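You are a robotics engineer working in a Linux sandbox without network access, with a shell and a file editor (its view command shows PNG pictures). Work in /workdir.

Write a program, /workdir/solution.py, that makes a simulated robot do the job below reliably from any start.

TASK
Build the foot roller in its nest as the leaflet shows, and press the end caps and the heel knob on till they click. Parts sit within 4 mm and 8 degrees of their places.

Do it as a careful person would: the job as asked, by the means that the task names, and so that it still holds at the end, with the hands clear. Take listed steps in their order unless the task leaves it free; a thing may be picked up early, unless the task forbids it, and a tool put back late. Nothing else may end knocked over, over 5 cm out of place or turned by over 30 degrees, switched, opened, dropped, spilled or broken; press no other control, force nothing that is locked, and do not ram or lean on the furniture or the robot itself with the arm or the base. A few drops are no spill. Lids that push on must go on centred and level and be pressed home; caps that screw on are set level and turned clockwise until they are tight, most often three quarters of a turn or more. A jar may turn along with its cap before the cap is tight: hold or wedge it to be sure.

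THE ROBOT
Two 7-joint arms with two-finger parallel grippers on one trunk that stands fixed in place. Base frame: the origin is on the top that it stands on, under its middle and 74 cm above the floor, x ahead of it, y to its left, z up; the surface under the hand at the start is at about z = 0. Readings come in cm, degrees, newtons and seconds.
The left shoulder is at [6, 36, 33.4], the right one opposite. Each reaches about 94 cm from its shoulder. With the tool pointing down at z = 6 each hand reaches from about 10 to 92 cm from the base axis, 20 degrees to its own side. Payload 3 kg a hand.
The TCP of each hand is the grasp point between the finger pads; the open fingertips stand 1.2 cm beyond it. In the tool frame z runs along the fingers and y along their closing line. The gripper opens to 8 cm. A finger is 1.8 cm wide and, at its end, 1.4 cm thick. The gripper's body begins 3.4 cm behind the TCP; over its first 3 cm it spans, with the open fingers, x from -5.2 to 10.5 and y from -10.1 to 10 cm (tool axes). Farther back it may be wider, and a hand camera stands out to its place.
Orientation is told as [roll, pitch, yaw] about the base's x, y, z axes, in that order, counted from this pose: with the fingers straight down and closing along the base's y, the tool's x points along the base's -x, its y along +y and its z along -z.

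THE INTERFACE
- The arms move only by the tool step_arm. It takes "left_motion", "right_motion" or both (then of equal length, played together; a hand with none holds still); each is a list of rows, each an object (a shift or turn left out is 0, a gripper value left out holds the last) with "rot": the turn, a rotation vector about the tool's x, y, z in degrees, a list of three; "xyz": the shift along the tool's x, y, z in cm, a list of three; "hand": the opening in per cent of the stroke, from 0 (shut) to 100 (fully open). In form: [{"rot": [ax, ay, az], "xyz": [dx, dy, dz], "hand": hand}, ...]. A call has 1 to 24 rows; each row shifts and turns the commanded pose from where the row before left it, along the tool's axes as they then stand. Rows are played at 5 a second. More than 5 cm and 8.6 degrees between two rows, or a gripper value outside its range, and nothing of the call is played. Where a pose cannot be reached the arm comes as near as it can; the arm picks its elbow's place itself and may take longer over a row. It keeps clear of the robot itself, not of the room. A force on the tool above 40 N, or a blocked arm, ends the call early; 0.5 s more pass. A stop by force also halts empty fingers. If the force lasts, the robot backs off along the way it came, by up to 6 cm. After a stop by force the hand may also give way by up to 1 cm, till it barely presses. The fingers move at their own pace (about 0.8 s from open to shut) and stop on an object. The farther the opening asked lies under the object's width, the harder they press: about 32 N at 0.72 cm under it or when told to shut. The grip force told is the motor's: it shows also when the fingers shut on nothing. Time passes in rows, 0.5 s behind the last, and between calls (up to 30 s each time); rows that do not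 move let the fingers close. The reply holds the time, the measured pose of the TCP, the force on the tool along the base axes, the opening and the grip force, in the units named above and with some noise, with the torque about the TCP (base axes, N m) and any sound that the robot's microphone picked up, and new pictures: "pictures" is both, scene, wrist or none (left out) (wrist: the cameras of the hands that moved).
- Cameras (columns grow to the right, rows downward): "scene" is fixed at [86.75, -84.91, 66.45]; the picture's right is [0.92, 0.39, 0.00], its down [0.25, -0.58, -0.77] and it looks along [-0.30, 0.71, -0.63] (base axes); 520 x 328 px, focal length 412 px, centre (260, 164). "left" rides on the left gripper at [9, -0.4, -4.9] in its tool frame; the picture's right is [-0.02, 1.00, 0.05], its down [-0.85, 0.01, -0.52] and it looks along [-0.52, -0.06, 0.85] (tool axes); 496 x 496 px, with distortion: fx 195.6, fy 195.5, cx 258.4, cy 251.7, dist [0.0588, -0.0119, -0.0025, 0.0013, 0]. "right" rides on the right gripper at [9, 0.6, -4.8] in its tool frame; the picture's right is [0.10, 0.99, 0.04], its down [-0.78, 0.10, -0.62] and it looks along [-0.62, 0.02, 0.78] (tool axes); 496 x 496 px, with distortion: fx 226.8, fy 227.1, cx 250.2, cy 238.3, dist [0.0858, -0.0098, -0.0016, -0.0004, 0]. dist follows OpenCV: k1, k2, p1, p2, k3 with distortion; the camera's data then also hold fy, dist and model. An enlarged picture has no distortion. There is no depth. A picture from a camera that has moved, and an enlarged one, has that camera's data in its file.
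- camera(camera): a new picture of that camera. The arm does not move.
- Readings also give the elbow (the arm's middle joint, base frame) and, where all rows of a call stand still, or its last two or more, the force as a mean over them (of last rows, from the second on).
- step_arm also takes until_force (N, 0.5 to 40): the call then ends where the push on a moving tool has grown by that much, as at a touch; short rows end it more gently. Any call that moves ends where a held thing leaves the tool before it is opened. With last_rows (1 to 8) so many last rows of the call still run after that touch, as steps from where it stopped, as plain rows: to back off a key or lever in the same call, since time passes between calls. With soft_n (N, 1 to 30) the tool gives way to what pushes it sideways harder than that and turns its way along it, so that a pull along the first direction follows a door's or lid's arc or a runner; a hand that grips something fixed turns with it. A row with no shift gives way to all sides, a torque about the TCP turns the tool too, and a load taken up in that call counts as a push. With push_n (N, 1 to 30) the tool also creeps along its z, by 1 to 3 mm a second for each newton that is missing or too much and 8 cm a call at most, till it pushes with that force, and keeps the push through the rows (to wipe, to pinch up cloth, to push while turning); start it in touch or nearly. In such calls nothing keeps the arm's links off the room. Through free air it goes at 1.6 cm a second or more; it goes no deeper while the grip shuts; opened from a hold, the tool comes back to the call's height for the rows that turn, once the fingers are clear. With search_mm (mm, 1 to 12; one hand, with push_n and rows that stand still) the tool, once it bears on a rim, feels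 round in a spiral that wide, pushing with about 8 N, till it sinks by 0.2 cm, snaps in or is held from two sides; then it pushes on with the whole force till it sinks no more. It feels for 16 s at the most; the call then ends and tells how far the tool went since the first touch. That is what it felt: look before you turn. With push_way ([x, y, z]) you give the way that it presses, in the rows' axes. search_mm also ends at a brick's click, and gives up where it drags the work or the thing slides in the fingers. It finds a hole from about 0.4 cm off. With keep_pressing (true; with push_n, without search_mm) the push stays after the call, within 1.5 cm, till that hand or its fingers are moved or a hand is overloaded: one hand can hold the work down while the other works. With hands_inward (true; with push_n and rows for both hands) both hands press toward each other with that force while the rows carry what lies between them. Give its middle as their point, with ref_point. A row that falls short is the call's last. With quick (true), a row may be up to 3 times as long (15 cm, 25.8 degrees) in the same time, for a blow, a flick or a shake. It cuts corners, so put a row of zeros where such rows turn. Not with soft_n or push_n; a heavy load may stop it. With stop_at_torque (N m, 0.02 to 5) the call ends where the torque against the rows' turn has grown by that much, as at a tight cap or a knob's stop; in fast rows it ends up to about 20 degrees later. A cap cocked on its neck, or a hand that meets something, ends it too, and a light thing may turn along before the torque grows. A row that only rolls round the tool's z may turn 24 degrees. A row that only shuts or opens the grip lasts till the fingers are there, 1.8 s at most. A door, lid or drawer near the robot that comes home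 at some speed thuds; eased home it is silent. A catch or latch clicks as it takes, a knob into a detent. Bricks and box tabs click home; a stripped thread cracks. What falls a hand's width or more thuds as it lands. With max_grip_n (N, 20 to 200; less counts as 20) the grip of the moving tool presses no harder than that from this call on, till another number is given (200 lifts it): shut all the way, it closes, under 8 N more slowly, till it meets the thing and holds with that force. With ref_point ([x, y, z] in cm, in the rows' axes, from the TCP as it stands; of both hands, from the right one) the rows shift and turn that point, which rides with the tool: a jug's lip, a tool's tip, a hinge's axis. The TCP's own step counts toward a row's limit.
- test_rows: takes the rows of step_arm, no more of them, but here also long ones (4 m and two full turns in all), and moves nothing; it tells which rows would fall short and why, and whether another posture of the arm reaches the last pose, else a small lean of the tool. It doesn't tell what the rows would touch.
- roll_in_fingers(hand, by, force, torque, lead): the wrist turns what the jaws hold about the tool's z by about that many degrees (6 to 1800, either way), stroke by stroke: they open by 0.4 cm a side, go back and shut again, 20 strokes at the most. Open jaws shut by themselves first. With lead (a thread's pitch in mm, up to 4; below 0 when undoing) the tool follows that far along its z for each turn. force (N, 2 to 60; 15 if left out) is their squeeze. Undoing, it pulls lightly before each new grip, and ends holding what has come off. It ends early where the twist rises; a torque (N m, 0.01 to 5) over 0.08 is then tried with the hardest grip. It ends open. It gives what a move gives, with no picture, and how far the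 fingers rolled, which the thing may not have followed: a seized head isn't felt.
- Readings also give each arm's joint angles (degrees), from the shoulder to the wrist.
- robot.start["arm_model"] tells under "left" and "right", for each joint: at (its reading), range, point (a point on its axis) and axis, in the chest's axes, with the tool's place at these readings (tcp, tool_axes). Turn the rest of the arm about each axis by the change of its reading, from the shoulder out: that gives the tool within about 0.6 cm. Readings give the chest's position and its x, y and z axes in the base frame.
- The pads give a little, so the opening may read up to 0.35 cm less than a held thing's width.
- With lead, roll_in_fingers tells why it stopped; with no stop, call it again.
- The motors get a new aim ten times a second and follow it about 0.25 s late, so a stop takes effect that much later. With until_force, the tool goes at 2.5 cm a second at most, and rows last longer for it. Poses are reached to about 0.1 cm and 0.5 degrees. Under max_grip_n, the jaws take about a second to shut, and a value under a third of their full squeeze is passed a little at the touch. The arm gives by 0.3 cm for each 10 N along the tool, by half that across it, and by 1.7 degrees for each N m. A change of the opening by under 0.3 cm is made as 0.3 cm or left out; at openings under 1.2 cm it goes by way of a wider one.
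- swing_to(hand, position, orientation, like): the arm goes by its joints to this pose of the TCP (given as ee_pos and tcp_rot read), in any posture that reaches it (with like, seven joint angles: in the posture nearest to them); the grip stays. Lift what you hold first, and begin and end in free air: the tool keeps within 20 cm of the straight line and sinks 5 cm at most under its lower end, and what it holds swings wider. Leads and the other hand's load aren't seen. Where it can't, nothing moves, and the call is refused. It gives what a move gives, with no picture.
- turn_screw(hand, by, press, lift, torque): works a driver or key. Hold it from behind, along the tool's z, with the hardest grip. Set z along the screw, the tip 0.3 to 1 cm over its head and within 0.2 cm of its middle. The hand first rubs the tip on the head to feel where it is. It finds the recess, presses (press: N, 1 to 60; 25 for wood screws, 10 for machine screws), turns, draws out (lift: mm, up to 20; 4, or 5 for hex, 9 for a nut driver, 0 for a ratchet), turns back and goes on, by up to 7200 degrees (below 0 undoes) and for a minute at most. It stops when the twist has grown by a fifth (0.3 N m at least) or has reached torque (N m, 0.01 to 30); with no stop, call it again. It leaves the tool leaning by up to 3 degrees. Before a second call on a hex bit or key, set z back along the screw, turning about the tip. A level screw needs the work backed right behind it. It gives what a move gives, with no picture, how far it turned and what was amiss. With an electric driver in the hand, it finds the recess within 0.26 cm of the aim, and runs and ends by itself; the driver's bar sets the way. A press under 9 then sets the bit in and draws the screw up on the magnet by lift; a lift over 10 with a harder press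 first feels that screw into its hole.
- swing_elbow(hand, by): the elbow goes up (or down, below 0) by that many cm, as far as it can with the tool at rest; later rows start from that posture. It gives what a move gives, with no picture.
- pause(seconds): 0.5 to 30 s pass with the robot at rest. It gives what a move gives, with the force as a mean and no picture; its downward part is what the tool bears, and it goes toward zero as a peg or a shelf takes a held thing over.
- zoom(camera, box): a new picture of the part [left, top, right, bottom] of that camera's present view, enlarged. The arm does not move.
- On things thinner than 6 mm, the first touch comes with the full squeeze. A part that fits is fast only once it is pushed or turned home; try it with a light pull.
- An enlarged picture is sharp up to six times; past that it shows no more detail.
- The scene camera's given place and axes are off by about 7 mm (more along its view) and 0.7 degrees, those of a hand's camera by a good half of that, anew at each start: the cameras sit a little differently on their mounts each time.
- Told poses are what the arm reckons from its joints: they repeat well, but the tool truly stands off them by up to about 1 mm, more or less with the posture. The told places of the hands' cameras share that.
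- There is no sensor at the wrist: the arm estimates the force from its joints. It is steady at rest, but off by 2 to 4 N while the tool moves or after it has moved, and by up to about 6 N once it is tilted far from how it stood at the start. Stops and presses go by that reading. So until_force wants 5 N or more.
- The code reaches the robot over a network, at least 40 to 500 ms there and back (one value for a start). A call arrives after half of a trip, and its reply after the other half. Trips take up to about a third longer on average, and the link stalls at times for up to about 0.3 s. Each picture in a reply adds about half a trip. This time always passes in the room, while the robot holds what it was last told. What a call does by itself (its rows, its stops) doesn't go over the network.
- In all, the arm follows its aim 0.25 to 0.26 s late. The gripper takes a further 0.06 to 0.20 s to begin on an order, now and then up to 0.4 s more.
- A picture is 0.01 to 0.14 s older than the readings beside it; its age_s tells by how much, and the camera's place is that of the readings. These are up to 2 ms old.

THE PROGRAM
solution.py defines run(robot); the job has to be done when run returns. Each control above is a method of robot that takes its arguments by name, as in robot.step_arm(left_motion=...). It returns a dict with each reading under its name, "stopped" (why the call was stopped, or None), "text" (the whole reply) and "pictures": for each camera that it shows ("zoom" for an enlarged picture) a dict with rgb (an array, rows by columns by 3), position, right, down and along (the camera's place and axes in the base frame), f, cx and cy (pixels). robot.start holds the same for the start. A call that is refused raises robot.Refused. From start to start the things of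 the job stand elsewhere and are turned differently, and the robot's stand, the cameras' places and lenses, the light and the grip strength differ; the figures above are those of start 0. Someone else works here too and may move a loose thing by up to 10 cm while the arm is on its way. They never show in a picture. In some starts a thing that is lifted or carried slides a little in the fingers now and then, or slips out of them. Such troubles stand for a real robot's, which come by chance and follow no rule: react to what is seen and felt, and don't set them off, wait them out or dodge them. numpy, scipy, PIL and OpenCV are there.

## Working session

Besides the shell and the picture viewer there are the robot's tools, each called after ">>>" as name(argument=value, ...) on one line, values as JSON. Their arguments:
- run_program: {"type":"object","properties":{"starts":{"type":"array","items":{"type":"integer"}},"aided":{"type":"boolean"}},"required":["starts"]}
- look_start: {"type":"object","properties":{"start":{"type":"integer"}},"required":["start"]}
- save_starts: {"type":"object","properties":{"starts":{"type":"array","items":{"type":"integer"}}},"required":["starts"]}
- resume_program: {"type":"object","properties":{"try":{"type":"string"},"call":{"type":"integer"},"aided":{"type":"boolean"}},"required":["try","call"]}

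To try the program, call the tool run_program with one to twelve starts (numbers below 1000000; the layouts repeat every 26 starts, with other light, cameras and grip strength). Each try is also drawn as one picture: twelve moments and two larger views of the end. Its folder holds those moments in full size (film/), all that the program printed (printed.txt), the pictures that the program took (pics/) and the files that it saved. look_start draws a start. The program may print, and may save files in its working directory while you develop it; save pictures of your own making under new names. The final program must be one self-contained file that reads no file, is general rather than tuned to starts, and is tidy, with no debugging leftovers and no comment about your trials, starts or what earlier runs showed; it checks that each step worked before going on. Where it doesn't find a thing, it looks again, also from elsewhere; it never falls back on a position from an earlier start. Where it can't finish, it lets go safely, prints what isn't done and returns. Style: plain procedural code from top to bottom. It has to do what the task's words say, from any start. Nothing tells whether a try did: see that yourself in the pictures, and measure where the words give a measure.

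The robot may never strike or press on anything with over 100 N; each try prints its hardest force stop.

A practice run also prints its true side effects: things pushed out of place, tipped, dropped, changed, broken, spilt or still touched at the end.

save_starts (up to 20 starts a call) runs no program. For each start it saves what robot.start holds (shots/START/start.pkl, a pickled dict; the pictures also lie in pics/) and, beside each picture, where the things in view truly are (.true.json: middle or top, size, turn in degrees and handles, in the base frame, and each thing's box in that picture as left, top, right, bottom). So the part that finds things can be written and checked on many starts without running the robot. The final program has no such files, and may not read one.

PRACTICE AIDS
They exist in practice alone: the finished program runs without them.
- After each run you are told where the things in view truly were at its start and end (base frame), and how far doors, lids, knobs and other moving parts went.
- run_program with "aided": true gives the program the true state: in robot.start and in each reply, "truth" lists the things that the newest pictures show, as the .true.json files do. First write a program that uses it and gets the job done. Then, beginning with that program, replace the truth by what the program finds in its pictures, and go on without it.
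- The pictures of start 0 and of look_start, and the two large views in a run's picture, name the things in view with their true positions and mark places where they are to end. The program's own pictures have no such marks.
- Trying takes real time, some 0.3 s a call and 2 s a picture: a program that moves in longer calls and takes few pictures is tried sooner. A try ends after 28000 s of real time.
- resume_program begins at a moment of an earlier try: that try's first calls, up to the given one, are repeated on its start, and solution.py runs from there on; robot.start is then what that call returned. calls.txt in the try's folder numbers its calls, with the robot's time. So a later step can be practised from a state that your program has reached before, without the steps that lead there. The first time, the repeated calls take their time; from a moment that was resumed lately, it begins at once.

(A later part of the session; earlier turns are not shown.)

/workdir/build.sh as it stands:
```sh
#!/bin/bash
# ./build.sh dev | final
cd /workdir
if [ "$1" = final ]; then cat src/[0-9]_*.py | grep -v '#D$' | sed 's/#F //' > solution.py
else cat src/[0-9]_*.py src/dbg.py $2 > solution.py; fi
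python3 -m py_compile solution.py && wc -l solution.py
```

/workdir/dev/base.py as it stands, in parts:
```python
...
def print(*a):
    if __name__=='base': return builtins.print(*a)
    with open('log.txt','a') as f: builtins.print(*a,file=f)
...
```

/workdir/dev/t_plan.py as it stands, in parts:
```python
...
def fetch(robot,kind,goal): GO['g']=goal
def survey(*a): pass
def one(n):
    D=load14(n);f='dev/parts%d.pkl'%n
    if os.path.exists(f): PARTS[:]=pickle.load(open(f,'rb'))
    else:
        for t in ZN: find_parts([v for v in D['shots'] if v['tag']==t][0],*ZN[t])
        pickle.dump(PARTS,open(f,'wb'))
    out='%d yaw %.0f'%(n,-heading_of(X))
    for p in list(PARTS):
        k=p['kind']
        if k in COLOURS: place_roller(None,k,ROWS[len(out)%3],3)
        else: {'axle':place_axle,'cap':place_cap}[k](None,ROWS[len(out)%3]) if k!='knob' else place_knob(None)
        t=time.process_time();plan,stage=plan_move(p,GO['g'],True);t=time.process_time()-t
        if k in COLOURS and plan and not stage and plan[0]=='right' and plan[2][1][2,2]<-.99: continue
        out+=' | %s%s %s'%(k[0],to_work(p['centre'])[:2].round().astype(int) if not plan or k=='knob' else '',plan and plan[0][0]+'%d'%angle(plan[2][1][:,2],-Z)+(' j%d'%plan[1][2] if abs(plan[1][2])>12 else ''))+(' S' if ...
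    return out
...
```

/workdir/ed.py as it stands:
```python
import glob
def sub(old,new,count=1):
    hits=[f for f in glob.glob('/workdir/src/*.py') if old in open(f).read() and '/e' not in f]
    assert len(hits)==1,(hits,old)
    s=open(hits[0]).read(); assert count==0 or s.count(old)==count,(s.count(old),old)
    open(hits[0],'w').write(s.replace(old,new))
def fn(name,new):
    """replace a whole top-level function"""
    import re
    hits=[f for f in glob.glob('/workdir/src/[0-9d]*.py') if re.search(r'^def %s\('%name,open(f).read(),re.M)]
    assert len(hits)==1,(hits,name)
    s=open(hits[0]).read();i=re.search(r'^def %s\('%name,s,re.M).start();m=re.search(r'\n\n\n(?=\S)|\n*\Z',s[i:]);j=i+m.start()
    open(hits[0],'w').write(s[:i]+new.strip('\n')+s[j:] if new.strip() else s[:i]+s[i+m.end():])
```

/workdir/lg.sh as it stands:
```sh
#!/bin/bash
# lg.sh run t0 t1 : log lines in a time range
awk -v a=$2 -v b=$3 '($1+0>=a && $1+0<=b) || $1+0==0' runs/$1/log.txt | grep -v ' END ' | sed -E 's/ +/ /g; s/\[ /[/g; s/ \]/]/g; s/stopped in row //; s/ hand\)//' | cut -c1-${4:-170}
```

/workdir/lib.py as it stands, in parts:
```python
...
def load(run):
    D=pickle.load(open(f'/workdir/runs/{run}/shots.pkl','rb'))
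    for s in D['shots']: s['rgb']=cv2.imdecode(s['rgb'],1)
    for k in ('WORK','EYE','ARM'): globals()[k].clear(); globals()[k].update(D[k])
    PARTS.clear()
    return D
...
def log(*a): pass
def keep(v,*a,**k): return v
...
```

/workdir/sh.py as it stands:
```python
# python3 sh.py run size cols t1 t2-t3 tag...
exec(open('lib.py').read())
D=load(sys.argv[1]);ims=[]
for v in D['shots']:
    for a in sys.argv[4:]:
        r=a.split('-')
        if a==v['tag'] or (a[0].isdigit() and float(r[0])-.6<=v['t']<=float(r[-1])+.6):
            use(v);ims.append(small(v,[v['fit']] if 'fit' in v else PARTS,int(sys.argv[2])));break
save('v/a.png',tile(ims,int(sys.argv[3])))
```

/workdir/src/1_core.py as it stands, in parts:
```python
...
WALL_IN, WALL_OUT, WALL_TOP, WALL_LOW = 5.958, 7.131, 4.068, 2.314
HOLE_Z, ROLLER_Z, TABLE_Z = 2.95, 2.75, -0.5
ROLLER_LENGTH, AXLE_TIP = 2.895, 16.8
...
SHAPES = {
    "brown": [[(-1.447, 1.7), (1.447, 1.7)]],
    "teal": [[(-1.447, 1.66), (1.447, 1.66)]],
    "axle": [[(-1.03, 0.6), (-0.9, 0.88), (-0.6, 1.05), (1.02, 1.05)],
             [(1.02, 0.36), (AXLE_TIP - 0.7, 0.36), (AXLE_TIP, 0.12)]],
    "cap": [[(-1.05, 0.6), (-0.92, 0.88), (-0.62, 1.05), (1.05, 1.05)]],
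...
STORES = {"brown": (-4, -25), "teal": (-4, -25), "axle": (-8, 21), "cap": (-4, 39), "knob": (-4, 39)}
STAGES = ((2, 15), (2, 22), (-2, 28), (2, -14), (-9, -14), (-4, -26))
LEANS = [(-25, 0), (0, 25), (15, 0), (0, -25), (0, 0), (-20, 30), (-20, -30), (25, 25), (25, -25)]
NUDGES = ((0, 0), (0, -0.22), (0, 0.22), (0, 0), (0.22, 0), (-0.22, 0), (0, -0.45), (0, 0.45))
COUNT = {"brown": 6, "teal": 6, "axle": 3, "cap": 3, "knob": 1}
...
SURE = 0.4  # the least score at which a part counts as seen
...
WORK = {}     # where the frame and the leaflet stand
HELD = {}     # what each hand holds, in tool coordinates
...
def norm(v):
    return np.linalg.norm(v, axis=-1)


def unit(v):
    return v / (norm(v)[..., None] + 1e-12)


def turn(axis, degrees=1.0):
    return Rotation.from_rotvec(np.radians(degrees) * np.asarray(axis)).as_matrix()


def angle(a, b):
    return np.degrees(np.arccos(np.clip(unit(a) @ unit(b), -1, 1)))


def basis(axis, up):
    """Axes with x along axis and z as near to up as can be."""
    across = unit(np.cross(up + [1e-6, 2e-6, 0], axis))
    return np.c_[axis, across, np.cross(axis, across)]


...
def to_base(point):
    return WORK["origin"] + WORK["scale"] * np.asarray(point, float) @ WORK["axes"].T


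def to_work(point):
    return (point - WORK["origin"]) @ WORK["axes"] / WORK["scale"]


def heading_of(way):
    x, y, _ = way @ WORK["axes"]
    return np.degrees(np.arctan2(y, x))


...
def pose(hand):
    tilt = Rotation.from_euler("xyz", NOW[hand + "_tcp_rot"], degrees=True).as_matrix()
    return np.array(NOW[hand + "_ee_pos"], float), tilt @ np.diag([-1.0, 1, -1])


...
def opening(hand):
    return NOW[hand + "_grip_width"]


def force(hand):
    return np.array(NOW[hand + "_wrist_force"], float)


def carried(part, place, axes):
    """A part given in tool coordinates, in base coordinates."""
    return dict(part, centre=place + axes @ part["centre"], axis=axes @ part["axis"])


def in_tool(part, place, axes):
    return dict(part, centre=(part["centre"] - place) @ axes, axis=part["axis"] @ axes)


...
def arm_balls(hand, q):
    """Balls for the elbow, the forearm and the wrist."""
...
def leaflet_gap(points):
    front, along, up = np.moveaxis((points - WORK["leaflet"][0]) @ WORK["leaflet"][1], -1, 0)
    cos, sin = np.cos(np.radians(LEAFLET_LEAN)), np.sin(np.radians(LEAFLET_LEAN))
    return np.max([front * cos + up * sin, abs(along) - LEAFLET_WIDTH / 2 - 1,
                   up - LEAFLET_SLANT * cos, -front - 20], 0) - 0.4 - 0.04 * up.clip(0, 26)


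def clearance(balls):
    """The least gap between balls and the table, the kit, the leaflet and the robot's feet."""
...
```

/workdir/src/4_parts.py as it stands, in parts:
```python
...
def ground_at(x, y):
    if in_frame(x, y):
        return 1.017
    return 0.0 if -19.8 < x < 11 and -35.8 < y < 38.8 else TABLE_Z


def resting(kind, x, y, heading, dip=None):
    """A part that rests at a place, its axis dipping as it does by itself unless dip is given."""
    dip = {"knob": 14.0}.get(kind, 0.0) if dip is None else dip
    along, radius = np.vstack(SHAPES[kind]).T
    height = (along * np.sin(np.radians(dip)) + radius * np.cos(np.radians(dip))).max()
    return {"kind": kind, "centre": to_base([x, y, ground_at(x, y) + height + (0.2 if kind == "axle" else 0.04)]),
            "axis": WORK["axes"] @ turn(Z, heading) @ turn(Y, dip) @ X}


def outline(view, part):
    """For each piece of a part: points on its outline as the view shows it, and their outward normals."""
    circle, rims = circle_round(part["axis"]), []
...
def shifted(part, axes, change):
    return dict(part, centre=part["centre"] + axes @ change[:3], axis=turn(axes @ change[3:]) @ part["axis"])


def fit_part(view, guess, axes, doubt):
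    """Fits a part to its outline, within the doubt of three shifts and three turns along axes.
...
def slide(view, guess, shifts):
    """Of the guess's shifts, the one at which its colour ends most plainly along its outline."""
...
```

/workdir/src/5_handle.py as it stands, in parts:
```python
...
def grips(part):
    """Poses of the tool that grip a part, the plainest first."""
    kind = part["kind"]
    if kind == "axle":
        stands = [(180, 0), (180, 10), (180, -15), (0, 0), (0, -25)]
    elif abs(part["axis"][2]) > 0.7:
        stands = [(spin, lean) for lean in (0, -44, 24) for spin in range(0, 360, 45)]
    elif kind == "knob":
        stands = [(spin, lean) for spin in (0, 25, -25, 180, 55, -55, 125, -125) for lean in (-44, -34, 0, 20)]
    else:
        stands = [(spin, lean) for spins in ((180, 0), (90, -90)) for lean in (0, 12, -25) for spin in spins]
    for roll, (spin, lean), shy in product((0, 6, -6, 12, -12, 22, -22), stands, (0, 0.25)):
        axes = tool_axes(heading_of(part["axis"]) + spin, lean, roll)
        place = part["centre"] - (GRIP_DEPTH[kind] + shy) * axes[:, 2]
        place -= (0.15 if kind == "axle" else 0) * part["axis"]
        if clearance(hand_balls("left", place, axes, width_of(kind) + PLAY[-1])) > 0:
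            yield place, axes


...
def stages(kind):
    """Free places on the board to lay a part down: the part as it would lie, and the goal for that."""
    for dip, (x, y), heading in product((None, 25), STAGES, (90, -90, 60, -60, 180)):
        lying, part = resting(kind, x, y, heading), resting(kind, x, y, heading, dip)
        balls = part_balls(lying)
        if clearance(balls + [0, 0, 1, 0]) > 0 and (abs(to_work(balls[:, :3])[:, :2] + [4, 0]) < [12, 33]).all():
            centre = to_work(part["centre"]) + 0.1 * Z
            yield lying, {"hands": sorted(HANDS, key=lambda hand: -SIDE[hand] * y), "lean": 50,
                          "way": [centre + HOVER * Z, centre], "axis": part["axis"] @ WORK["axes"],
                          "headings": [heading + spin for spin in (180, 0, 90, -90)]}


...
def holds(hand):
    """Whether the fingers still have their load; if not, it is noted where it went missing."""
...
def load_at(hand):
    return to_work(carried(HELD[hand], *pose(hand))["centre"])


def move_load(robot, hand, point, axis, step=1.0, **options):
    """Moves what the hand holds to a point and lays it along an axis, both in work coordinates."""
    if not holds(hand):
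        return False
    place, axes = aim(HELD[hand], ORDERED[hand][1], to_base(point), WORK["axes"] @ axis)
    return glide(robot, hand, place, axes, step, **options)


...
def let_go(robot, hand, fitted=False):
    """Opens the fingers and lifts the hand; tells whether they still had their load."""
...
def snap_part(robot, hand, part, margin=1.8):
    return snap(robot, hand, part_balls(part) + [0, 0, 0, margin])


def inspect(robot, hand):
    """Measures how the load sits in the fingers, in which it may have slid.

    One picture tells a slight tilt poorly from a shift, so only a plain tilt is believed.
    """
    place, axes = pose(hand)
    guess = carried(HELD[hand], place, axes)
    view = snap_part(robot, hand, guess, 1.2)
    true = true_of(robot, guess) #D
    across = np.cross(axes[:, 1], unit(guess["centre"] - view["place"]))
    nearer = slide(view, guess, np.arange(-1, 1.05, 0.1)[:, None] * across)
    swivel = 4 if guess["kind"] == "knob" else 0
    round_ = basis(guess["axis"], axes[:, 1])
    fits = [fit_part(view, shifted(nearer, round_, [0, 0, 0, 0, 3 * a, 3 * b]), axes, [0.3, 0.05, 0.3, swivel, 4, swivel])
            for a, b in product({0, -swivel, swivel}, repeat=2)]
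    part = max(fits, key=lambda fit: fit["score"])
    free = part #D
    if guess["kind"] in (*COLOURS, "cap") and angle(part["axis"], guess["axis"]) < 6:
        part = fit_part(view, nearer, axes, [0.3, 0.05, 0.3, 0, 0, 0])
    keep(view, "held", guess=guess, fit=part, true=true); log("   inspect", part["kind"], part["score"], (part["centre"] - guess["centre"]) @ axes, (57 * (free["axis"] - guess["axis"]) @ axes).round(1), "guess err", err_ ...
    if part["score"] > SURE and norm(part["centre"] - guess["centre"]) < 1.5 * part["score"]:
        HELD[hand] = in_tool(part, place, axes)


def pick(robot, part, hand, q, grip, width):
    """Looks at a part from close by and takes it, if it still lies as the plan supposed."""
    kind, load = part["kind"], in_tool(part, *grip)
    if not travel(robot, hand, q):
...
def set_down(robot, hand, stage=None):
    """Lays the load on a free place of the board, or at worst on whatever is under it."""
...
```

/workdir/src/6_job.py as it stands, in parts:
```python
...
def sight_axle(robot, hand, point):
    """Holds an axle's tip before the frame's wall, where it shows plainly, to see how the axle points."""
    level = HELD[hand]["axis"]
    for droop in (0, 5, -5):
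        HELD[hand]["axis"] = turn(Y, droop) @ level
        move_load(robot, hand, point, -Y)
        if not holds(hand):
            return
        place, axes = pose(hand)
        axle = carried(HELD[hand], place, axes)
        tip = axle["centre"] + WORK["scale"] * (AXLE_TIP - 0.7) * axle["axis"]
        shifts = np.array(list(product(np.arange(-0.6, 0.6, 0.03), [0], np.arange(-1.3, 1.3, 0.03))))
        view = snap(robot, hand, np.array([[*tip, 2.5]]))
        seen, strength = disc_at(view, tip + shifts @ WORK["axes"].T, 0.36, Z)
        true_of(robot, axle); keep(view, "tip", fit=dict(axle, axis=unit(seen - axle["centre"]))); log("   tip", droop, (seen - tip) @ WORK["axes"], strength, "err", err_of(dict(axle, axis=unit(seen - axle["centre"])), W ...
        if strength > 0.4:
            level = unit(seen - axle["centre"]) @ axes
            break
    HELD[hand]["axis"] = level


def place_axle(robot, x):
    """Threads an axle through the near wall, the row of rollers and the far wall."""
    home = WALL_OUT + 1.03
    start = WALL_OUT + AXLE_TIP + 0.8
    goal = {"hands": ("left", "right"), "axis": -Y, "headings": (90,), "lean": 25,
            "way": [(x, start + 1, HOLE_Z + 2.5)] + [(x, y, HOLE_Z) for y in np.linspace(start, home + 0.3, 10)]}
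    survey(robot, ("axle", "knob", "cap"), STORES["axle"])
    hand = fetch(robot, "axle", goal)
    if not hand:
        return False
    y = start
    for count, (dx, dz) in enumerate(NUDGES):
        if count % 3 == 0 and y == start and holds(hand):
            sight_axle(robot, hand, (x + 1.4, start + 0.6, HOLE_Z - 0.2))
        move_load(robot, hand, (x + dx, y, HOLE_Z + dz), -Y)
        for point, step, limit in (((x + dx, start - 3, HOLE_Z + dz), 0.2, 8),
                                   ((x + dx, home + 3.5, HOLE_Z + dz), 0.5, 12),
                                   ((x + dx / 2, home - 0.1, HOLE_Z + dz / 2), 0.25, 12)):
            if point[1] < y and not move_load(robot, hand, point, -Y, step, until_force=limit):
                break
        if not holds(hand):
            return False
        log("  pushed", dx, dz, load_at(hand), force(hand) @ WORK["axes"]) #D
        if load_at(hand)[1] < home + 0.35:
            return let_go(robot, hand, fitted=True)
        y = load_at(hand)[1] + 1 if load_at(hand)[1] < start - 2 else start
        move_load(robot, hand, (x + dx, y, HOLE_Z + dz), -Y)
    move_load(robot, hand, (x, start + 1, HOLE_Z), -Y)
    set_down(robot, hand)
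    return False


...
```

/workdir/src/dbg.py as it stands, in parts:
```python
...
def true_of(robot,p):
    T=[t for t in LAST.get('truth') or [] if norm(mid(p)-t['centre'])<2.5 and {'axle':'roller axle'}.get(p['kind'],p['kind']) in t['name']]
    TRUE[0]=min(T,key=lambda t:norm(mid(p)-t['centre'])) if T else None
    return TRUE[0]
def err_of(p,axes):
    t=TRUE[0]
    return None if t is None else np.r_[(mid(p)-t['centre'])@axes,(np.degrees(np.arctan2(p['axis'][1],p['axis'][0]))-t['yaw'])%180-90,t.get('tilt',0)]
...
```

```bash
cd /workdir && cat > e_tmp.py <<'EOF'
from ed import *
fn('place_axle','''
def place_axle(robot, x):
    """Threads an axle through the near wall, the row of rollers and the far wall."""
    home = np.array([x, WALL_OUT + 1.03, HOLE_Z])
    start = np.array([x, WALL_OUT + AXLE_TIP + 0.8, HOLE_Z])
    goal = {"hands": ("left", "right"), "axis": -Y, "headings": (90,), "lean": 25,
            "way": [start + [0, 1, 2.5], *np.linspace(start, home + 0.3 * Y, 10)]}
    survey(robot, ("axle", "knob", "cap"), STORES["axle"])
    hand = fetch(robot, "axle", goal)
    if not hand:
        return False
    for count, nudge in enumerate(np.array(NUDGES)):
        if count % 3 == 0:
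            sight_axle(robot, hand, start + [1.4, 0.6, -0.2])
        move_load(robot, hand, start + nudge, -Y, until_force=12)
        entered = move_load(robot, hand, start + nudge - 3 * Y, -Y, 0.2, until_force=8)
        if entered and move_load(robot, hand, home + nudge / 2 + 3.5 * Y, -Y, 0.5, until_force=12):
            move_load(robot, hand, home - 0.2 * Y, -Y, 0.25, until_force=12)
        if not holds(hand):
            return False
        log("  pushed", nudge, load_at(hand), force(hand) @ WORK["axes"]) #D
        if norm(load_at(hand) - home) < 0.45:
            return let_go(robot, hand, fitted=True)
        move_load(robot, hand, start + nudge + 0.6 * Y, -Y, 0.8, until_force=25)
        if not holds(hand) or entered and count > 1:
            break
    set_down(robot, hand)
    return False
''')
sub("NUDGES = ((0, 0), (0, -0.22), (0, 0.22), (0, 0), (0.22, 0), (-0.22, 0), (0, -0.45), (0, 0.45))",
"NUDGES = ((0, 0, 0), (0, 0, 0.25), (0, 0, -0.25), (0, 0, 0), (0.25, 0, 0), (-0.25, 0, 0), (0, 0, 0.6))")
sub("if strength > 0.4:\n            level","if strength > 0.72:\n            level")
sub("stands = [(180, 0), (180, 10), (180, -15), (0, 0), (0, -25)]","stands = [(180, 9), (180, 14), (180, 5), (180, 0), (180, -15), (0, 0), (0, -25)]")
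sub('''place -= (0.15 if kind == "axle" else 0) * part["axis"]''','''place -= (0.2 if kind in ("axle", "cap") else 0) * part["axis"]''')
fn('resting','''
def resting(kind, x, y, heading, dip=None):
    """A part that rests at a place, its axis dipping as it does by itself unless dip is given."""
    racked = kind == "axle" and -18.5 < x < -8 and 11 < y < 15
    if dip is None:
        dip = 0.0 if racked else {"knob": 14.0, "axle": 2.4}.get(kind, 0.0)
    along, radius = np.vstack(SHAPES[kind]).T
    height = (along * np.sin(np.radians(dip)) + radius * np.cos(np.radians(dip))).max()
    return {"kind": kind, "centre": to_base([x, y, ground_at(x, y) + height + (0.2 if racked else 0.04)]),
            "axis": WORK["axes"] @ turn(Z, heading) @ turn(Y, dip) @ X}
''')
sub('''product((None, 25), STAGES, (90, -90, 60, -60, 180)):''','''product((None,) if kind == "axle" else (None, 25), STAGES, (90, -90, 60, -60, 180)):''')
fn('inspect','''
def inspect(robot, hand):
    """Measures how the load sits in the fingers, in which it may have slid; of an axle, only its head.

    One picture tells a slight tilt poorly from a shift, so only a plain change is fully believed.
    """
    place, axes = pose(hand)
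    kind = HELD[hand]["kind"]
    guess = dict(carried(HELD[hand], place, axes), kind="cap" if kind == "axle" else kind)
    view = snap_part(robot, hand, guess, 1.2)
    true = true_of(robot, dict(guess, kind=kind)) #D
    across = np.cross(axes[:, 1], unit(guess["centre"] - view["place"]))
    nearer = slide(view, guess, np.arange(-1, 1.05, 0.1)[:, None] * across)
    swivel = 4 if kind == "knob" else 0
    starts = [shifted(nearer, basis(guess["axis"], axes[:, 1]), [0, 0, 0, 0, 3 * a, 3 * b])
              for a, b in product({0, -swivel, swivel}, repeat=2)]
    part = max((fit_part(view, start, axes, [0.3, 0.05, 0.3, swivel, 4, swivel]) for start in starts),
               key=lambda fit: fit["score"])
    free = part #D
    if kind == "axle" or kind != "knob" and angle(part["axis"], guess["axis"]) < 6.5:
        part = fit_part(view, nearer, axes, [0.3, 0.05, 0.3, 0, 0, 0])
    shift = part["centre"] - guess["centre"]
    keep(view, "held", guess=guess, fit=part, true=true); log("   inspect", kind, part["score"], shift @ axes, (57 * (free["axis"] - guess["axis"]) @ axes).round(1), "guess err", err_of(dict(guess, kind=kind), axes), opening(hand)) #D
    if part["score"] > SURE and norm(shift) < 1.5 * part["score"]:
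        trust = 1 if kind == "knob" or norm(shift) > 0.35 else 0.5
        HELD[hand] = in_tool(dict(part, kind=kind, centre=guess["centre"] + trust * shift), place, axes)
''')
EOF
python3 e_tmp.py; rm e_tmp.py; ./build.sh dev; python3 dev/t_plan.py | sed -E 's/\| [btck][^|]*//g'
cat > /tmp/t.py <<'EOF'
exec(open('/workdir/lib.py').read())
D=load('024_start9');print(to_work(WORK['leaflet'][0]),heading_of(WORK['leaflet'][1][:,0]))
for q in ([102,29,-24,124,23,31,88],[86,44,-20,96,21,44,89],[76,27,0,125,0,29,104]):
    b=arm_balls('left',np.array(q,float));print([round(clearance(x[None]),1) for x in b],(leaflet_gap(b[:,:3])-b[:,3]).round(1),b[0])
EOF
python3 /tmp/t.py; ./lg.sh 024_start9 1700 2400 150 | grep -v "touch\|refit\|  grip" | head -40
```

```text
1679 solution.py
78 yaw 2 | a l9 j29 | a l9 j23 | a l9 j17 
79 yaw 1 | a l10 j25 | a l9 j18 | a l9 j24 
80 yaw 55 | a l9 | a l9 | a l9 
81 yaw 41 | a l14 | a l9 | a l9 
83 yaw 4 | a l9 | a l9 j15 | a l9 j21 
84 yaw -2 | a l9 j24 | a l14 j26 | a l9 j18 
85 yaw -44 | a l9 | a l9 | a l9 
86 yaw 4 | a l9 j21 | a l9 j15 | a l9 
87 yaw -57 | a l9 | a l9 | a l9 
88 yaw 51 | a l9 | a l9 | a l9 
[-27.59   4.29  -0.32] 12.072841035183586
[np.float64(1.2), np.float64(8.9), np.float64(13.2), np.float64(10.0), np.float64(0.7), np.float64(-2.6), np.float64(9.7)] [20.2 11.1 13.2 13.7 11.9 19.1 12.7] [ 4.75 13.87 57.4  10.  ]
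[np.float64(0.4), np.float64(9.6), np.float64(17.7), np.float64(18.3), np.float64(10.8), np.float64(4.9), np.float64(11.6)] [13.6 23.3 24.8 23.1 18.6 16.1 24.9] [10.75  8.74 50.76 10.  ]
[np.float64(5.2), np.float64(10.6), np.float64(15.5), np.float64(14.8), np.float64(6.1), np.float64(4.1), np.float64(11.4)] [20.7 11.7 15.5 16.7 13.7 19.2 12.9] [11.27 14.95 57.82 10.  ]
1709.0 glide off left [0.05 0.37 -0.01] [3.15 9.64 -2.2]
1709.0 pushed 0 0 [-5.94 8.43 2.94] [3.15 9.64 -2.2]
1711.0 let go axle [-5.93 8.42 2.92] h-90 d0 s0.79
1722.8 review left []
1732.0 survey left ('knob', 'cap') (-4, 39) [('knob', 1), ('cap', 3)]
1732.0 fetch cap [6.36 35.42 1.09] h-89 d-1 s0.93 ('left', [26, 66, -3, 56, -25, 47, -106], [-0.0, 0.42, -0.91], 3.54) [2. 15. 1.19] 1.16
1737.7 close left cap [6.41 35.47 1.09] h-90 d0 s0.99 err [0.08 -0.01 0.04 0.03 90.]
1743.9 grip 2.07 2.14 41.9 [0.7 -1.2 -0.4]
1755.0 inspect cap 0.96 [0.08 0.02 -0.03] [-0.2 -0. 0.4] guess err [0.11 -0.07 -0.01 -1.77 90.] 2.04
1761.7 let go cap [2.05 15.09 1.15] h90 d-0 s0.96
1763.4 fetch cap [2.05 15.09 1.15] h90 d-0 s0.96 ('right', [31, 41, 0, 98, 0, 40, -2], [0.0, 0.0, -1.0], 3.54) None 0.14
1786.3 close right cap [2.05 15.18 1.11] h90 d-0 s0.97 err [-0.03 -0.02 0.06 0.14 90.]
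1792.3 grip 2.07 2.14 42.2 [-1. -0.3 2.]
1800.4 posture right [6. 7. 7. 166. -63. 9. 42.] [14. 7. -2. 166. -61. 8. 41.] [0.1 0.03 -0.01] 1.99
1800.4 inspect cap 0.7 [0.21 -0.02 -0.06] [0. -0. -1.3] guess err [0.06 -0.02 -0.08 -0.19 90.] 2.07
1804.5 back 0 0 90 [37. 46. -0. 88. -0. 47. -110.]
1820.6 slipped on [0.01 -0.29 -0.07] [-0.97 -2.23 0.3]
1821.3 press 4 [-0.5 0.1] [0.41 0.09]
1822.1 press 4 [-0.25 0.22] [-0.39 0.22]
1822.9 press 4 [0.94 0.28] [0.36 0.32]
1823.7 press 6 [3.78 0.35] [-0.3 0.55]
1824.4 press 8 [6.75 0.36] [1.12 0.73]
1825.5 press 10 [9.72 0.36] [1.8 0.91]
1826.3 press 12 [9.45 0.37] [1.74 1.13]
1835.0 inspect cap 0.81 [0.02 0.01 -0.04] [0. 0. -0.] guess err [0.28 -0. -0.09 -0.69 90.] 2.04
1841.0 slipped on [0.04 -0.39 0.] [-1.06 0.21 1.8]
1841.8 press 4 [-0.11 0.12] [0.19 0.]
1842.5 press 4 [-0.67 0.21] [-1.07 0.14]
1843.3 press 4 [-0.57 0.41] [-0.95 0.29]
1844.1 press 6 [1.84 0.46] [-1.54 0.48]
1845.1 press 8 [10.39 0.47] [-0.8 0.66]
1846.0 press 10 [9.56 0.47] [0.63 0.84]
1846.8 press 12 [10.03 0.47] [4.15 0.84]
1847.5 press 14 [12.82 0.47] [7.95 0.84]
1848.3 press 16 [15.21 0.47] [11.06 0.84]
1849.1 press 18 [18.52 0.48] [15.73 0.84]
1849.8 press 20 [18.24 0.48] [17.35 0.84]
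1850.6 press 22 [21.08 0.52] [19.83 0.84]
1851.4 press 24 [21.11 0.58] [21.82 0.84]
1852.1 press 26 [23.24 0.68] [25.34 0.85]
```

>>> run_program(starts=[9,2,3,27], aided=true)

```text
start 9: the program ran to its end; ended at 1722 s after 944 calls; force stops 0; side effects: none; picture: runs/025_start9/film.png
truly, at the start (base frame, cm): ribbed brown roller middle [26.9, -29.8, 2.1], turned -56.0 degrees; fluted teal roller middle [35.9, -24.1, 2.1], turned 120.0 degrees; fluted teal roller middle [28.4, -12.5, 2.1], turned 123.0 degrees; ribbed brown roller middle [32.1, -18.2, 2.1], turned -57.0 degrees; roller axle middle [62.0, 11.8, 1.6], turned 123.0 degrees; fluted teal roller middle [24.6, -6.6, 2.1], turned -57.0 degrees; ribbed brown roller middle [13.5, -13.8, 2.1], turned -63.0 degrees; ribbed brown roller middle [23.4, -15.7, 2.1], turned 118.0 degrees; fluted teal roller middle [31.7, -26.7, 2.1], turned -57.0 degrees; roller axle middle [59.9, 15.2, 1.6], turned 123.0 degrees; ribbed brown roller middle [19.2, -18.4, 2.1], turned 115.0 degrees; fluted teal roller middle [27.1, -21.5, 2.1], turned -60.0 degrees; fluted teal roller middle [19.6, -9.9, 2.1], turned 128.0 degrees; ribbed brown roller middle [22.1, -24.6, 2.1], turned -57.0 degrees; roller axle middle [57.7, 18.5, 1.6], turned 123.0 degrees; axle end cap middle [83.1, 6.5, 1.4], turned -57.0 degrees
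truly, at the end (base frame, cm): ribbed brown roller middle [50.4, -7.0, 3.1], turned 123.0 degrees; fluted teal roller middle [44.6, -3.4, 3.1], turned 123.0 degrees; fluted teal roller middle [53.8, -12.1, 3.1], turned 123.0 degrees; ribbed brown roller middle [56.2, -10.5, 3.1], turned -57.0 degrees; roller axle middle [52.9, -12.6, 3.2], turned -57.0 degrees; fluted teal roller middle [52.9, -5.4, 3.1], turned 123.0 degrees; ribbed brown roller middle [42.2, -5.0, 3.1], turned 123.0 degrees; ribbed brown roller middle [48.8, -15.3, 3.1], turned 123.0 degrees; fluted teal roller middle [51.3, -13.7, 3.1], turned 123.0 degrees; roller axle middle [49.6, -7.5, 3.2], turned -57.0 degrees; ribbed brown roller middle [48.0, -8.6, 3.1], turned 123.0 degrees; fluted teal roller middle [45.5, -10.2, 3.1], turned 123.0 degrees; fluted teal roller middle [47.1, -1.8, 3.1], turned 123.0 degrees; ribbed brown roller middle [49.6, -0.2, 3.1], turned 123.0 degrees; roller axle middle [46.3, -2.4, 3.2], turned 123.0 degrees; axle end cap middle [45.5, -17.4, 3.2], turned 123.0 degrees
The foot roller is built.

start 2: the program ran to its end; ended at 2286 s after 1114 calls; force stops 0; side effects: none; picture: runs/025_start2/film.png
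truly, at the start (base frame, cm): ribbed brown roller middle [78.9, -8.0, 2.4], turned 55.0 degrees; fluted teal roller middle [79.8, -16.4, 2.4], turned -125.0 degrees; fluted teal roller middle [71.5, -18.5, 2.4], turned -125.0 degrees; ribbed brown roller middle [74.3, -4.8, 2.4], turned 55.0 degrees; roller axle middle [33.8, 5.4, 1.9], turned -125.0 degrees; fluted teal roller middle [82.3, -10.3, 2.4], turned 51.0 degrees; ribbed brown roller middle [75.1, -13.3, 2.4], turned 55.0 degrees; ribbed brown roller middle [65.7, -14.6, 2.4], turned 52.0 degrees; fluted teal roller middle [70.6, -10.1, 2.4], turned 55.0 degrees; roller axle middle [31.7, 2.4, 1.9], turned -125.0 degrees; ribbed brown roller middle [76.1, -21.7, 2.4], turned -125.0 degrees; fluted teal roller middle [72.3, -27.0, 2.4], turned -125.0 degrees; fluted teal roller middle [68.6, -24.5, 2.4], turned 51.0 degrees; ribbed brown roller middle [63.1, -20.7, 2.4], turned 55.0 degrees; roller axle middle [29.6, -0.7, 1.9], turned -125.0 degrees; axle end cap middle [31.0, 25.7, 1.7], turned 55.0 degrees
truly, at the end (base frame, cm): ribbed brown roller middle [48.7, -1.2, 3.4], turned -125.0 degrees; fluted teal roller middle [51.0, -2.8, 3.4], turned 55.0 degrees; fluted teal roller middle [59.9, 5.0, 3.4], turned 55.0 degrees; ribbed brown roller middle [55.3, 8.2, 3.4], turned -125.0 degrees; roller axle middle [58.4, 6.1, 3.4], turned 55.0 degrees; fluted teal roller middle [58.9, -1.3, 3.4], turned 55.0 degrees; ribbed brown roller middle [56.6, 0.3, 3.4], turned -125.0 degrees; ribbed brown roller middle [62.2, 3.4, 3.4], turned -125.0 degrees; fluted teal roller middle [57.6, 6.6, 3.4], turned -125.0 degrees; roller axle middle [55.1, 1.4, 3.4], turned -125.0 degrees; ribbed brown roller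 middle [55.6, -6.0, 3.4], turned 55.0 degrees; fluted teal roller middle [53.3, -4.4, 3.4], turned 55.0 degrees; fluted teal roller middle [52.0, 3.5, 3.4], turned -125.0 degrees; ribbed brown roller middle [54.3, 1.9, 3.4], turned -125.0 degrees; roller axle middle [51.8, -3.3, 3.4], turned 55.0 degrees; axle end cap middle [65.2, 1.3, 3.4], turned -125.0 degrees
Not done: the heel knob

start 3: the program ran to its end; ended at 1717 s after 943 calls; force stops 0; side effects: none; picture: runs/025_start3/film.png
truly, at the start (base frame, cm): ribbed brown roller middle [71.2, -15.1, 2.2], turned -144.0 degrees; fluted teal roller middle [78.9, -23.8, 2.2], turned -139.0 degrees; fluted teal roller middle [55.8, -28.6, 2.2], turned 41.0 degrees; ribbed brown roller middle [74.0, -18.2, 2.2], turned -141.0 degrees; roller axle middle [32.7, 5.2, 1.7], turned -139.0 degrees; fluted teal roller middle [73.7, -28.4, 2.2], turned 41.0 degrees; ribbed brown roller middle [61.0, -24.0, 2.2], turned 44.0 degrees; ribbed brown roller middle [68.7, -32.7, 2.2], turned -139.0 degrees; fluted teal roller middle [69.9, -24.0, 2.2], turned 43.0 degrees; roller axle middle [29.8, 2.7, 1.7], turned -139.0 degrees; ribbed brown roller middle [65.5, -18.9, 2.2], turned 38.0 degrees; fluted teal roller middle [63.5, -37.3, 2.2], turned 41.0 degrees; fluted teal roller middle [59.7, -32.9, 2.2], turned 41.0 degrees; ribbed brown roller middle [64.9, -28.3, 2.2], turned -139.0 degrees; roller axle middle [25.4, -1.9, 1.2], turned -154.0 degrees; axle end cap middle [34.9, 26.5, 1.5], turned 41.0 degrees
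truly, at the end (base frame, cm): ribbed brown roller middle [55.2, 2.8, 3.3], turned 41.0 degrees; fluted teal roller middle [50.0, -9.5, 3.3], turned 41.0 degrees; fluted teal roller middle [59.0, -1.5, 3.3], turned -139.0 degrees; ribbed brown roller middle [54.5, -5.5, 3.3], turned 41.0 degrees; roller axle middle [57.8, -0.1, 3.3], turned 41.0 degrees; fluted teal roller middle [56.4, -7.7, 3.3], turned -139.0 degrees; ribbed brown roller middle [52.6, -3.3, 3.3], turned -139.0 degrees; ribbed brown roller middle [51.9, -11.7, 3.3], turned 41.0 degrees; fluted teal roller middle [57.1, 0.6, 3.3], turned -139.0 degrees; roller axle middle [53.3, -4.1, 3.3], turned -139.0 degrees; ribbed brown roller middle [60.9, -3.7, 3.3], turned -139.0 degrees; fluted teal roller middle [48.1, -7.3, 3.3], turned 41.0 degrees; fluted teal roller middle [50.7, -1.1, 3.3], turned -139.0 degrees; ribbed brown roller middle [46.2, -5.1, 3.3], turned 41.0 degrees; roller axle middle [48.7, -8.0, 3.3], turned 41.0 degrees; axle end cap middle [63.5, -6.6, 3.3], turned 41.0 degrees
The foot roller is built.

start 27: the program ran to its end; ended at 1338 s after 784 calls; force stops 0; side effects: none; picture: runs/025_start27/film.png
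truly, at the start (base frame, cm): ribbed brown roller middle [67.9, -53.5, 2.0], turned 1.0 degrees; fluted teal roller middle [67.9, -47.9, 2.0], turned 0.0 degrees; fluted teal roller middle [61.5, -52.4, 2.0], turned 5.0 degrees; ribbed brown roller middle [67.7, -42.3, 2.0], turned 1.0 degrees; roller axle middle [52.0, -3.5, 1.5], turned -179.0 degrees; fluted teal roller middle [55.0, -48.2, 2.0], turned -179.0 degrees; ribbed brown roller middle [54.9, -39.6, 2.0], turned 168.0 degrees; ribbed brown roller middle [55.1, -53.8, 2.0], turned -179.0 degrees; fluted teal roller middle [61.3, -48.0, 2.0], turned 1.0 degrees; roller axle middle [48.3, -3.6, 1.5], turned -179.0 degrees; ribbed brown roller middle [48.4, -48.3, 2.0], turned -179.0 degrees; fluted teal roller middle [48.5, -53.9, 2.0], turned -179.0 degrees; fluted teal roller middle [61.2, -42.5, 2.0], turned 1.0 degrees; ribbed brown roller middle [48.1, -42.7, 2.0], turned 1.0 degrees; roller axle middle [42.4, -2.9, 1.0], turned 165.0 degrees; axle end cap middle [66.7, 10.8, 1.3], turned -179.0 degrees
truly, at the end (base frame, cm): ribbed brown roller middle [61.5, -24.9, 3.0], turned -179.0 degrees; fluted teal roller middle [67.2, -24.8, 3.0], turned 1.0 degrees; fluted teal roller middle [55.6, -22.2, 3.0], turned -179.0 degrees; ribbed brown roller middle [67.1, -19.2, 3.0], turned -179.0 degrees; roller axle middle [67.2, -22.9, 3.1], turned 1.0 degrees; fluted teal roller middle [61.5, -27.7, 3.0], turned 1.0 degrees; ribbed brown roller middle [67.3, -27.6, 3.0], turned 1.0 degrees; ribbed brown roller middle [55.7, -27.8, 3.0], turned 1.0 degrees; fluted teal roller middle [61.3, -19.3, 3.0], turned -179.0 degrees; roller axle middle [61.4, -23.0, 3.1], turned -179.0 degrees; ribbed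 brown roller middle [55.6, -19.4, 3.0], turned 1.0 degrees; fluted teal roller middle [55.7, -25.0, 3.0], turned -179.0 degrees; fluted teal roller middle [67.2, -22.0, 3.0], turned -179.0 degrees; ribbed brown roller middle [61.4, -22.1, 3.0], turned -179.0 degrees; roller axle middle [55.6, -23.1, 3.1], turned 1.0 degrees; axle end cap middle [55.8, -31.5, 3.1], turned -179.0 degrees
The foot roller is built.
```

```bash
cd /workdir; ./lg.sh 025_start2 1350 2400 170 | grep -v "touch\|refit\|press [0-9]" | sed -n '/knob/,$p' | grep -v " cap " | head -70
```

```text
1352.4 close right knob [-13.93 46.44 1.21] h-51 d13 s0.96 err None
1373.1 survey left ('knob',) (-4, 39) [('knob', 1)]
1384.5 posture left [90. -23. -23. 167. -35. 56. -119.] [50. -24. 23. 168. -16. 49. -134.] [0.04 0.01 0.] 7.84
1384.5 survey left ('knob',) (-4, 39) [('knob', 1)]
1396.8 survey left ('knob',) (-4, 36) [('knob', 1)]
1409.1 survey left ('knob',) (-4, 36) [('knob', 1)]
1412.8 survey left ('knob',) (-4, 54) [('knob', 1)]
1415.5 survey left ('knob',) (-4, 54) [('knob', 1)]
1426.4 survey left ('knob',) (-4, 18) [('knob', 1)]
1437.0 survey left ('knob',) (-4, 18) [('knob', 1)]
1448.7 survey left ('knob',) (-26, 36) [('knob', 1)]
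1462.5 survey left ('knob',) (-26, 36) [('knob', 1)]
1492.5 posture left [136. -4. -0. 154. -23. 62. 112.] [68. -13. 70. 154. -9. 58. 101.] [-0.01 -0.03 0.02] 7.25
1492.5 survey left ('knob',) (-26, 54) [('knob', 1)]
1492.5 fetch knob [-14.84 47.28 1.31] h-77 d11 s0.95 ('right', [73, 26, 3, 130, 72, 45, 36], [-0.16, 0.68, -0.72], 4.73) [2. 15. 1.89] 10.17
1520.9 posture left [-44. -28. 0. 150. 0. 58. -45.] [8. -42. -47. 148. -32. 66. -18.] [0.01 -0.03 0.02] 11.99
1533.2 close right knob [-14.24 46.68 1.3] h-55 d18 s0.98 err None
1550.0 survey left ('knob',) (-4, 39) [('knob', 1)]
1560.3 survey left ('knob',) (-4, 39) [('knob', 1)]
1570.5 survey left ('knob',) (-4, 36) [('knob', 1)]
1580.9 survey left ('knob',) (-4, 36) [('knob', 1)]
1584.2 survey left ('knob',) (-4, 54) [('knob', 1)]
1586.6 survey left ('knob',) (-4, 54) [('knob', 1)]
1597.7 survey left ('knob',) (-4, 18) [('knob', 1)]
1609.4 survey left ('knob',) (-4, 18) [('knob', 1)]
1622.8 survey left ('knob',) (-26, 36) [('knob', 1)]
1637.5 posture left [52. 4. 1. 144. 36. 57. -194.] [88. 5. -34. 143. 39. 59. -196.] [-0.02 -0.04 -0.03] 12.04
1637.5 survey left ('knob',) (-26, 36) [('knob', 1)]
1673.3 survey left ('knob',) (-26, 54) [('knob', 1)]
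1673.3 fetch knob [-14.8 47.27 1.31] h-77 d11 s0.95 ('right', [73, 26, 3, 129, 71, 45, 36], [-0.16, 0.68, -0.72], 4.73) [2. 15. 1.89] 10.66
1717.0 close right knob [-14.27 46.67 1.31] h-55 d18 s0.98 err None
1735.9 survey left ('knob',) (-4, 39) [('knob', 1)]
1747.5 posture left [90. -23. -23. 167. -35. 56. -119.] [58. -23. 13. 168. -20. 50. -130.] [-0.07 -0. 0.] 7.95
1747.5 survey left ('knob',) (-4, 39) [('knob', 1)]
1757.8 survey left ('knob',) (-4, 36) [('knob', 1)]
1768.1 survey left ('knob',) (-4, 36) [('knob', 1)]
1771.6 survey left ('knob',) (-4, 54) [('knob', 1)]
1774.1 survey left ('knob',) (-4, 54) [('knob', 1)]
1784.3 survey left ('knob',) (-4, 18) [('knob', 1)]
1794.7 survey left ('knob',) (-4, 18) [('knob', 1)]
1806.2 survey left ('knob',) (-26, 36) [('knob', 1)]
1821.0 survey left ('knob',) (-26, 36) [('knob', 1)]
1851.6 posture left [136. -4. -0. 154. -23. 62. 112.] [78. -9. 59. 154. -15. 60. 105.] [-0.05 0.06 -0.02] 6.97
1851.6 survey left ('knob',) (-26, 54) [('knob', 1)]
1851.6 fetch knob [-14.87 47.35 1.35] h-29 d14 s0.93 ('left', [82, 1, 0, 166, -7, 47, -13], [0.47, 0.32, -0.82], 4.73) [2. 15. 1.89] 10.36
1851.6 no route left
1882.7 survey left ('knob',) (-4, 39) [('knob', 1)]
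1894.5 survey left ('knob',) (-4, 39) [('knob', 1)]
1904.9 survey left ('knob',) (-4, 36) [('knob', 1)]
1915.3 survey left ('knob',) (-4, 36) [('knob', 1)]
1919.3 survey left ('knob',) (-4, 54) [('knob', 1)]
1921.9 survey left ('knob',) (-4, 54) [('knob', 1)]
1932.1 survey left ('knob',) (-4, 18) [('knob', 1)]
1942.8 survey left ('knob',) (-4, 18) [('knob', 1)]
1954.6 survey left ('knob',) (-26, 36) [('knob', 1)]
1969.8 survey left ('knob',) (-26, 36) [('knob', 1)]
2004.2 posture left [136. -4. -0. 154. -23. 62. 112.] [70. -12. 69. 154. -11. 59. 102.] [0.03 -0.04 0.02] 7.29
2004.2 survey left ('knob',) (-26, 54) [('knob', 1)]
2020.0 posture left [137. -10. 0. 159. -34. 59. -89.] [99. -13. 40. 160. -25. 54. -96.] [-0.02 0. -0.05] 7.27
2020.0 survey left ('knob',) (-26, 54) [('knob', 1)]
2043.7 survey left ('knob',) (-4, 0) [('knob', 1)]
2058.3 survey left ('knob',) (-4, 0) [('knob', 1)]
2080.6 posture right [12. 45. 2. 73. 17. 81. 42.] [-2. 46. 21. 73. 4. 79. 49.] [-0.09 0.02 -0.29] 11.85
2080.6 survey right ('knob',) (-4, -18) [('knob', 1)]
2096.2 survey right ('knob',) (-4, -18) [('knob', 1)]
2107.7 survey right ('knob',) (-4, -36) [('knob', 1)]
2117.1 survey right ('knob',) (-4, -36) [('knob', 1)]
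2126.5 survey right ('knob',) (-26, -36) [('knob', 1)]
2136.0 survey right ('knob',) (-26, -36) [('knob', 1)]
2145.5 survey right ('knob',) (-4, -54) [('knob', 1)]
```

View /workdir/runs/025_start2/film.png

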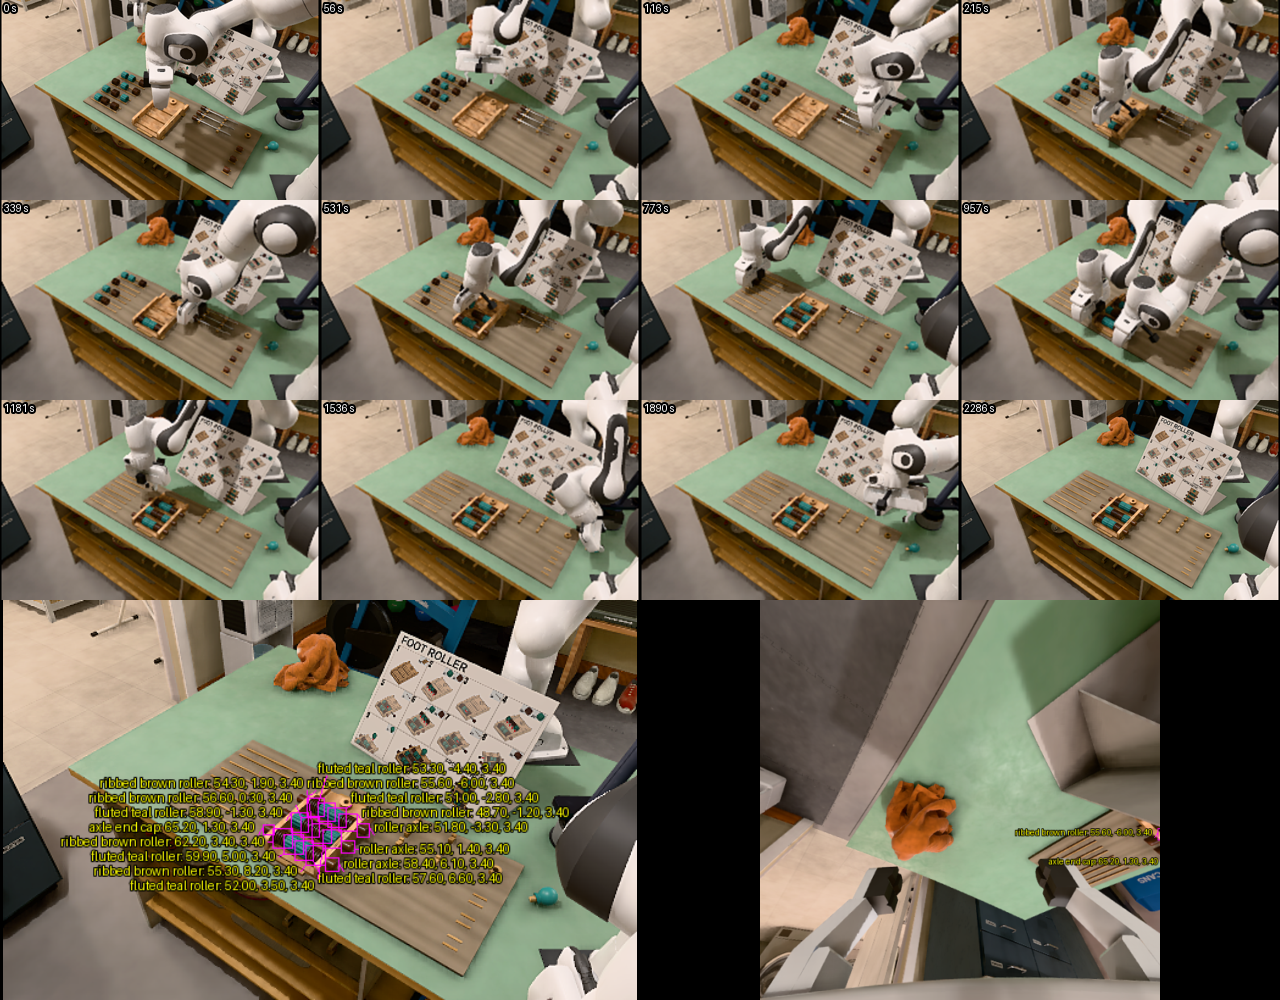

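```bash
cd /workdir && ./lg.sh 025_start2 1200 1360 200 | grep -v "touch\|refit\|press [0-9]" | tail -16; rm -f v/a.png; python3 sh.py 025_start2 330 4 1280-1353 1492 1533 1717 1851
```

```text
1201.1 survey left ('knob',) (-4, 39) [('knob', 1)]
1201.1 fetch knob [-14.83 45.74 1.32] h-46 d10 s0.92 ('left', [82, 2, 0, 164, -13, 49, -26], [0.52, 0.26, -0.81], 4.03) [2. 15. 1.89] 10.61
1218.5 posture left [82. 2. -0. 164. -13. 49. -26.] [43. 3. 38. 164. -16. 50. -24.] [0.03 -0.01 -0.01] 4.71
1219.3 close left knob [-14.95 45.78 1.16] h-47 d15 s0.95 err None
1227.3 fetch knob [-14.95 45.78 1.16] h-47 d15 s0.95 ('right', [78, 24, 2, 129, 31, 38, -134], [-0.23, 0.25, -0.94], 4.73) [2. 15. 1.89] 10.23
1257.1 posture right [78. 24. 2. 129. 31. 38. -134.] [61. 25. 19. 130. 20. 35. -126.] [0.19 0.15 0.21] 2.85
1258.0 close right knob [-14.8 45.64 1.2] h-46 d13 s0.96 err None
1265.5 grip 3.32 3.33 40.8 [-0.8 -1.1 2.3]
1273.8 let go knob [-14.72 45.65 1.39] h-46 d13 s0.96
1275.5 fetch knob [-14.72 45.65 1.39] h-46 d13 s0.96 ('left', [82, 2, 0, 164, -14, 49, -26], [0.53, 0.25, -0.81], 4.73) [2. 15. 1.89] 10.18
1306.4 posture left [82. 2. -0. 164. -14. 49. -26.] [38. 3. 42. 164. -17. 49. -24.] [-0.05 -0.03 -0.04] 4.79
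1307.7 close left knob [-14.92 45.85 1.17] h-46 d14 s0.95 err None
1315.8 fetch knob [-14.92 45.85 1.17] h-46 d14 s0.95 ('right', [79, 26, 2, 124, 19, 46, -149], [-0.32, 0.12, -0.94], 4.73) [2. 15. 1.89] 10.2
1352.4 close right knob [-13.93 46.44 1.21] h-51 d13 s0.96 err None
```

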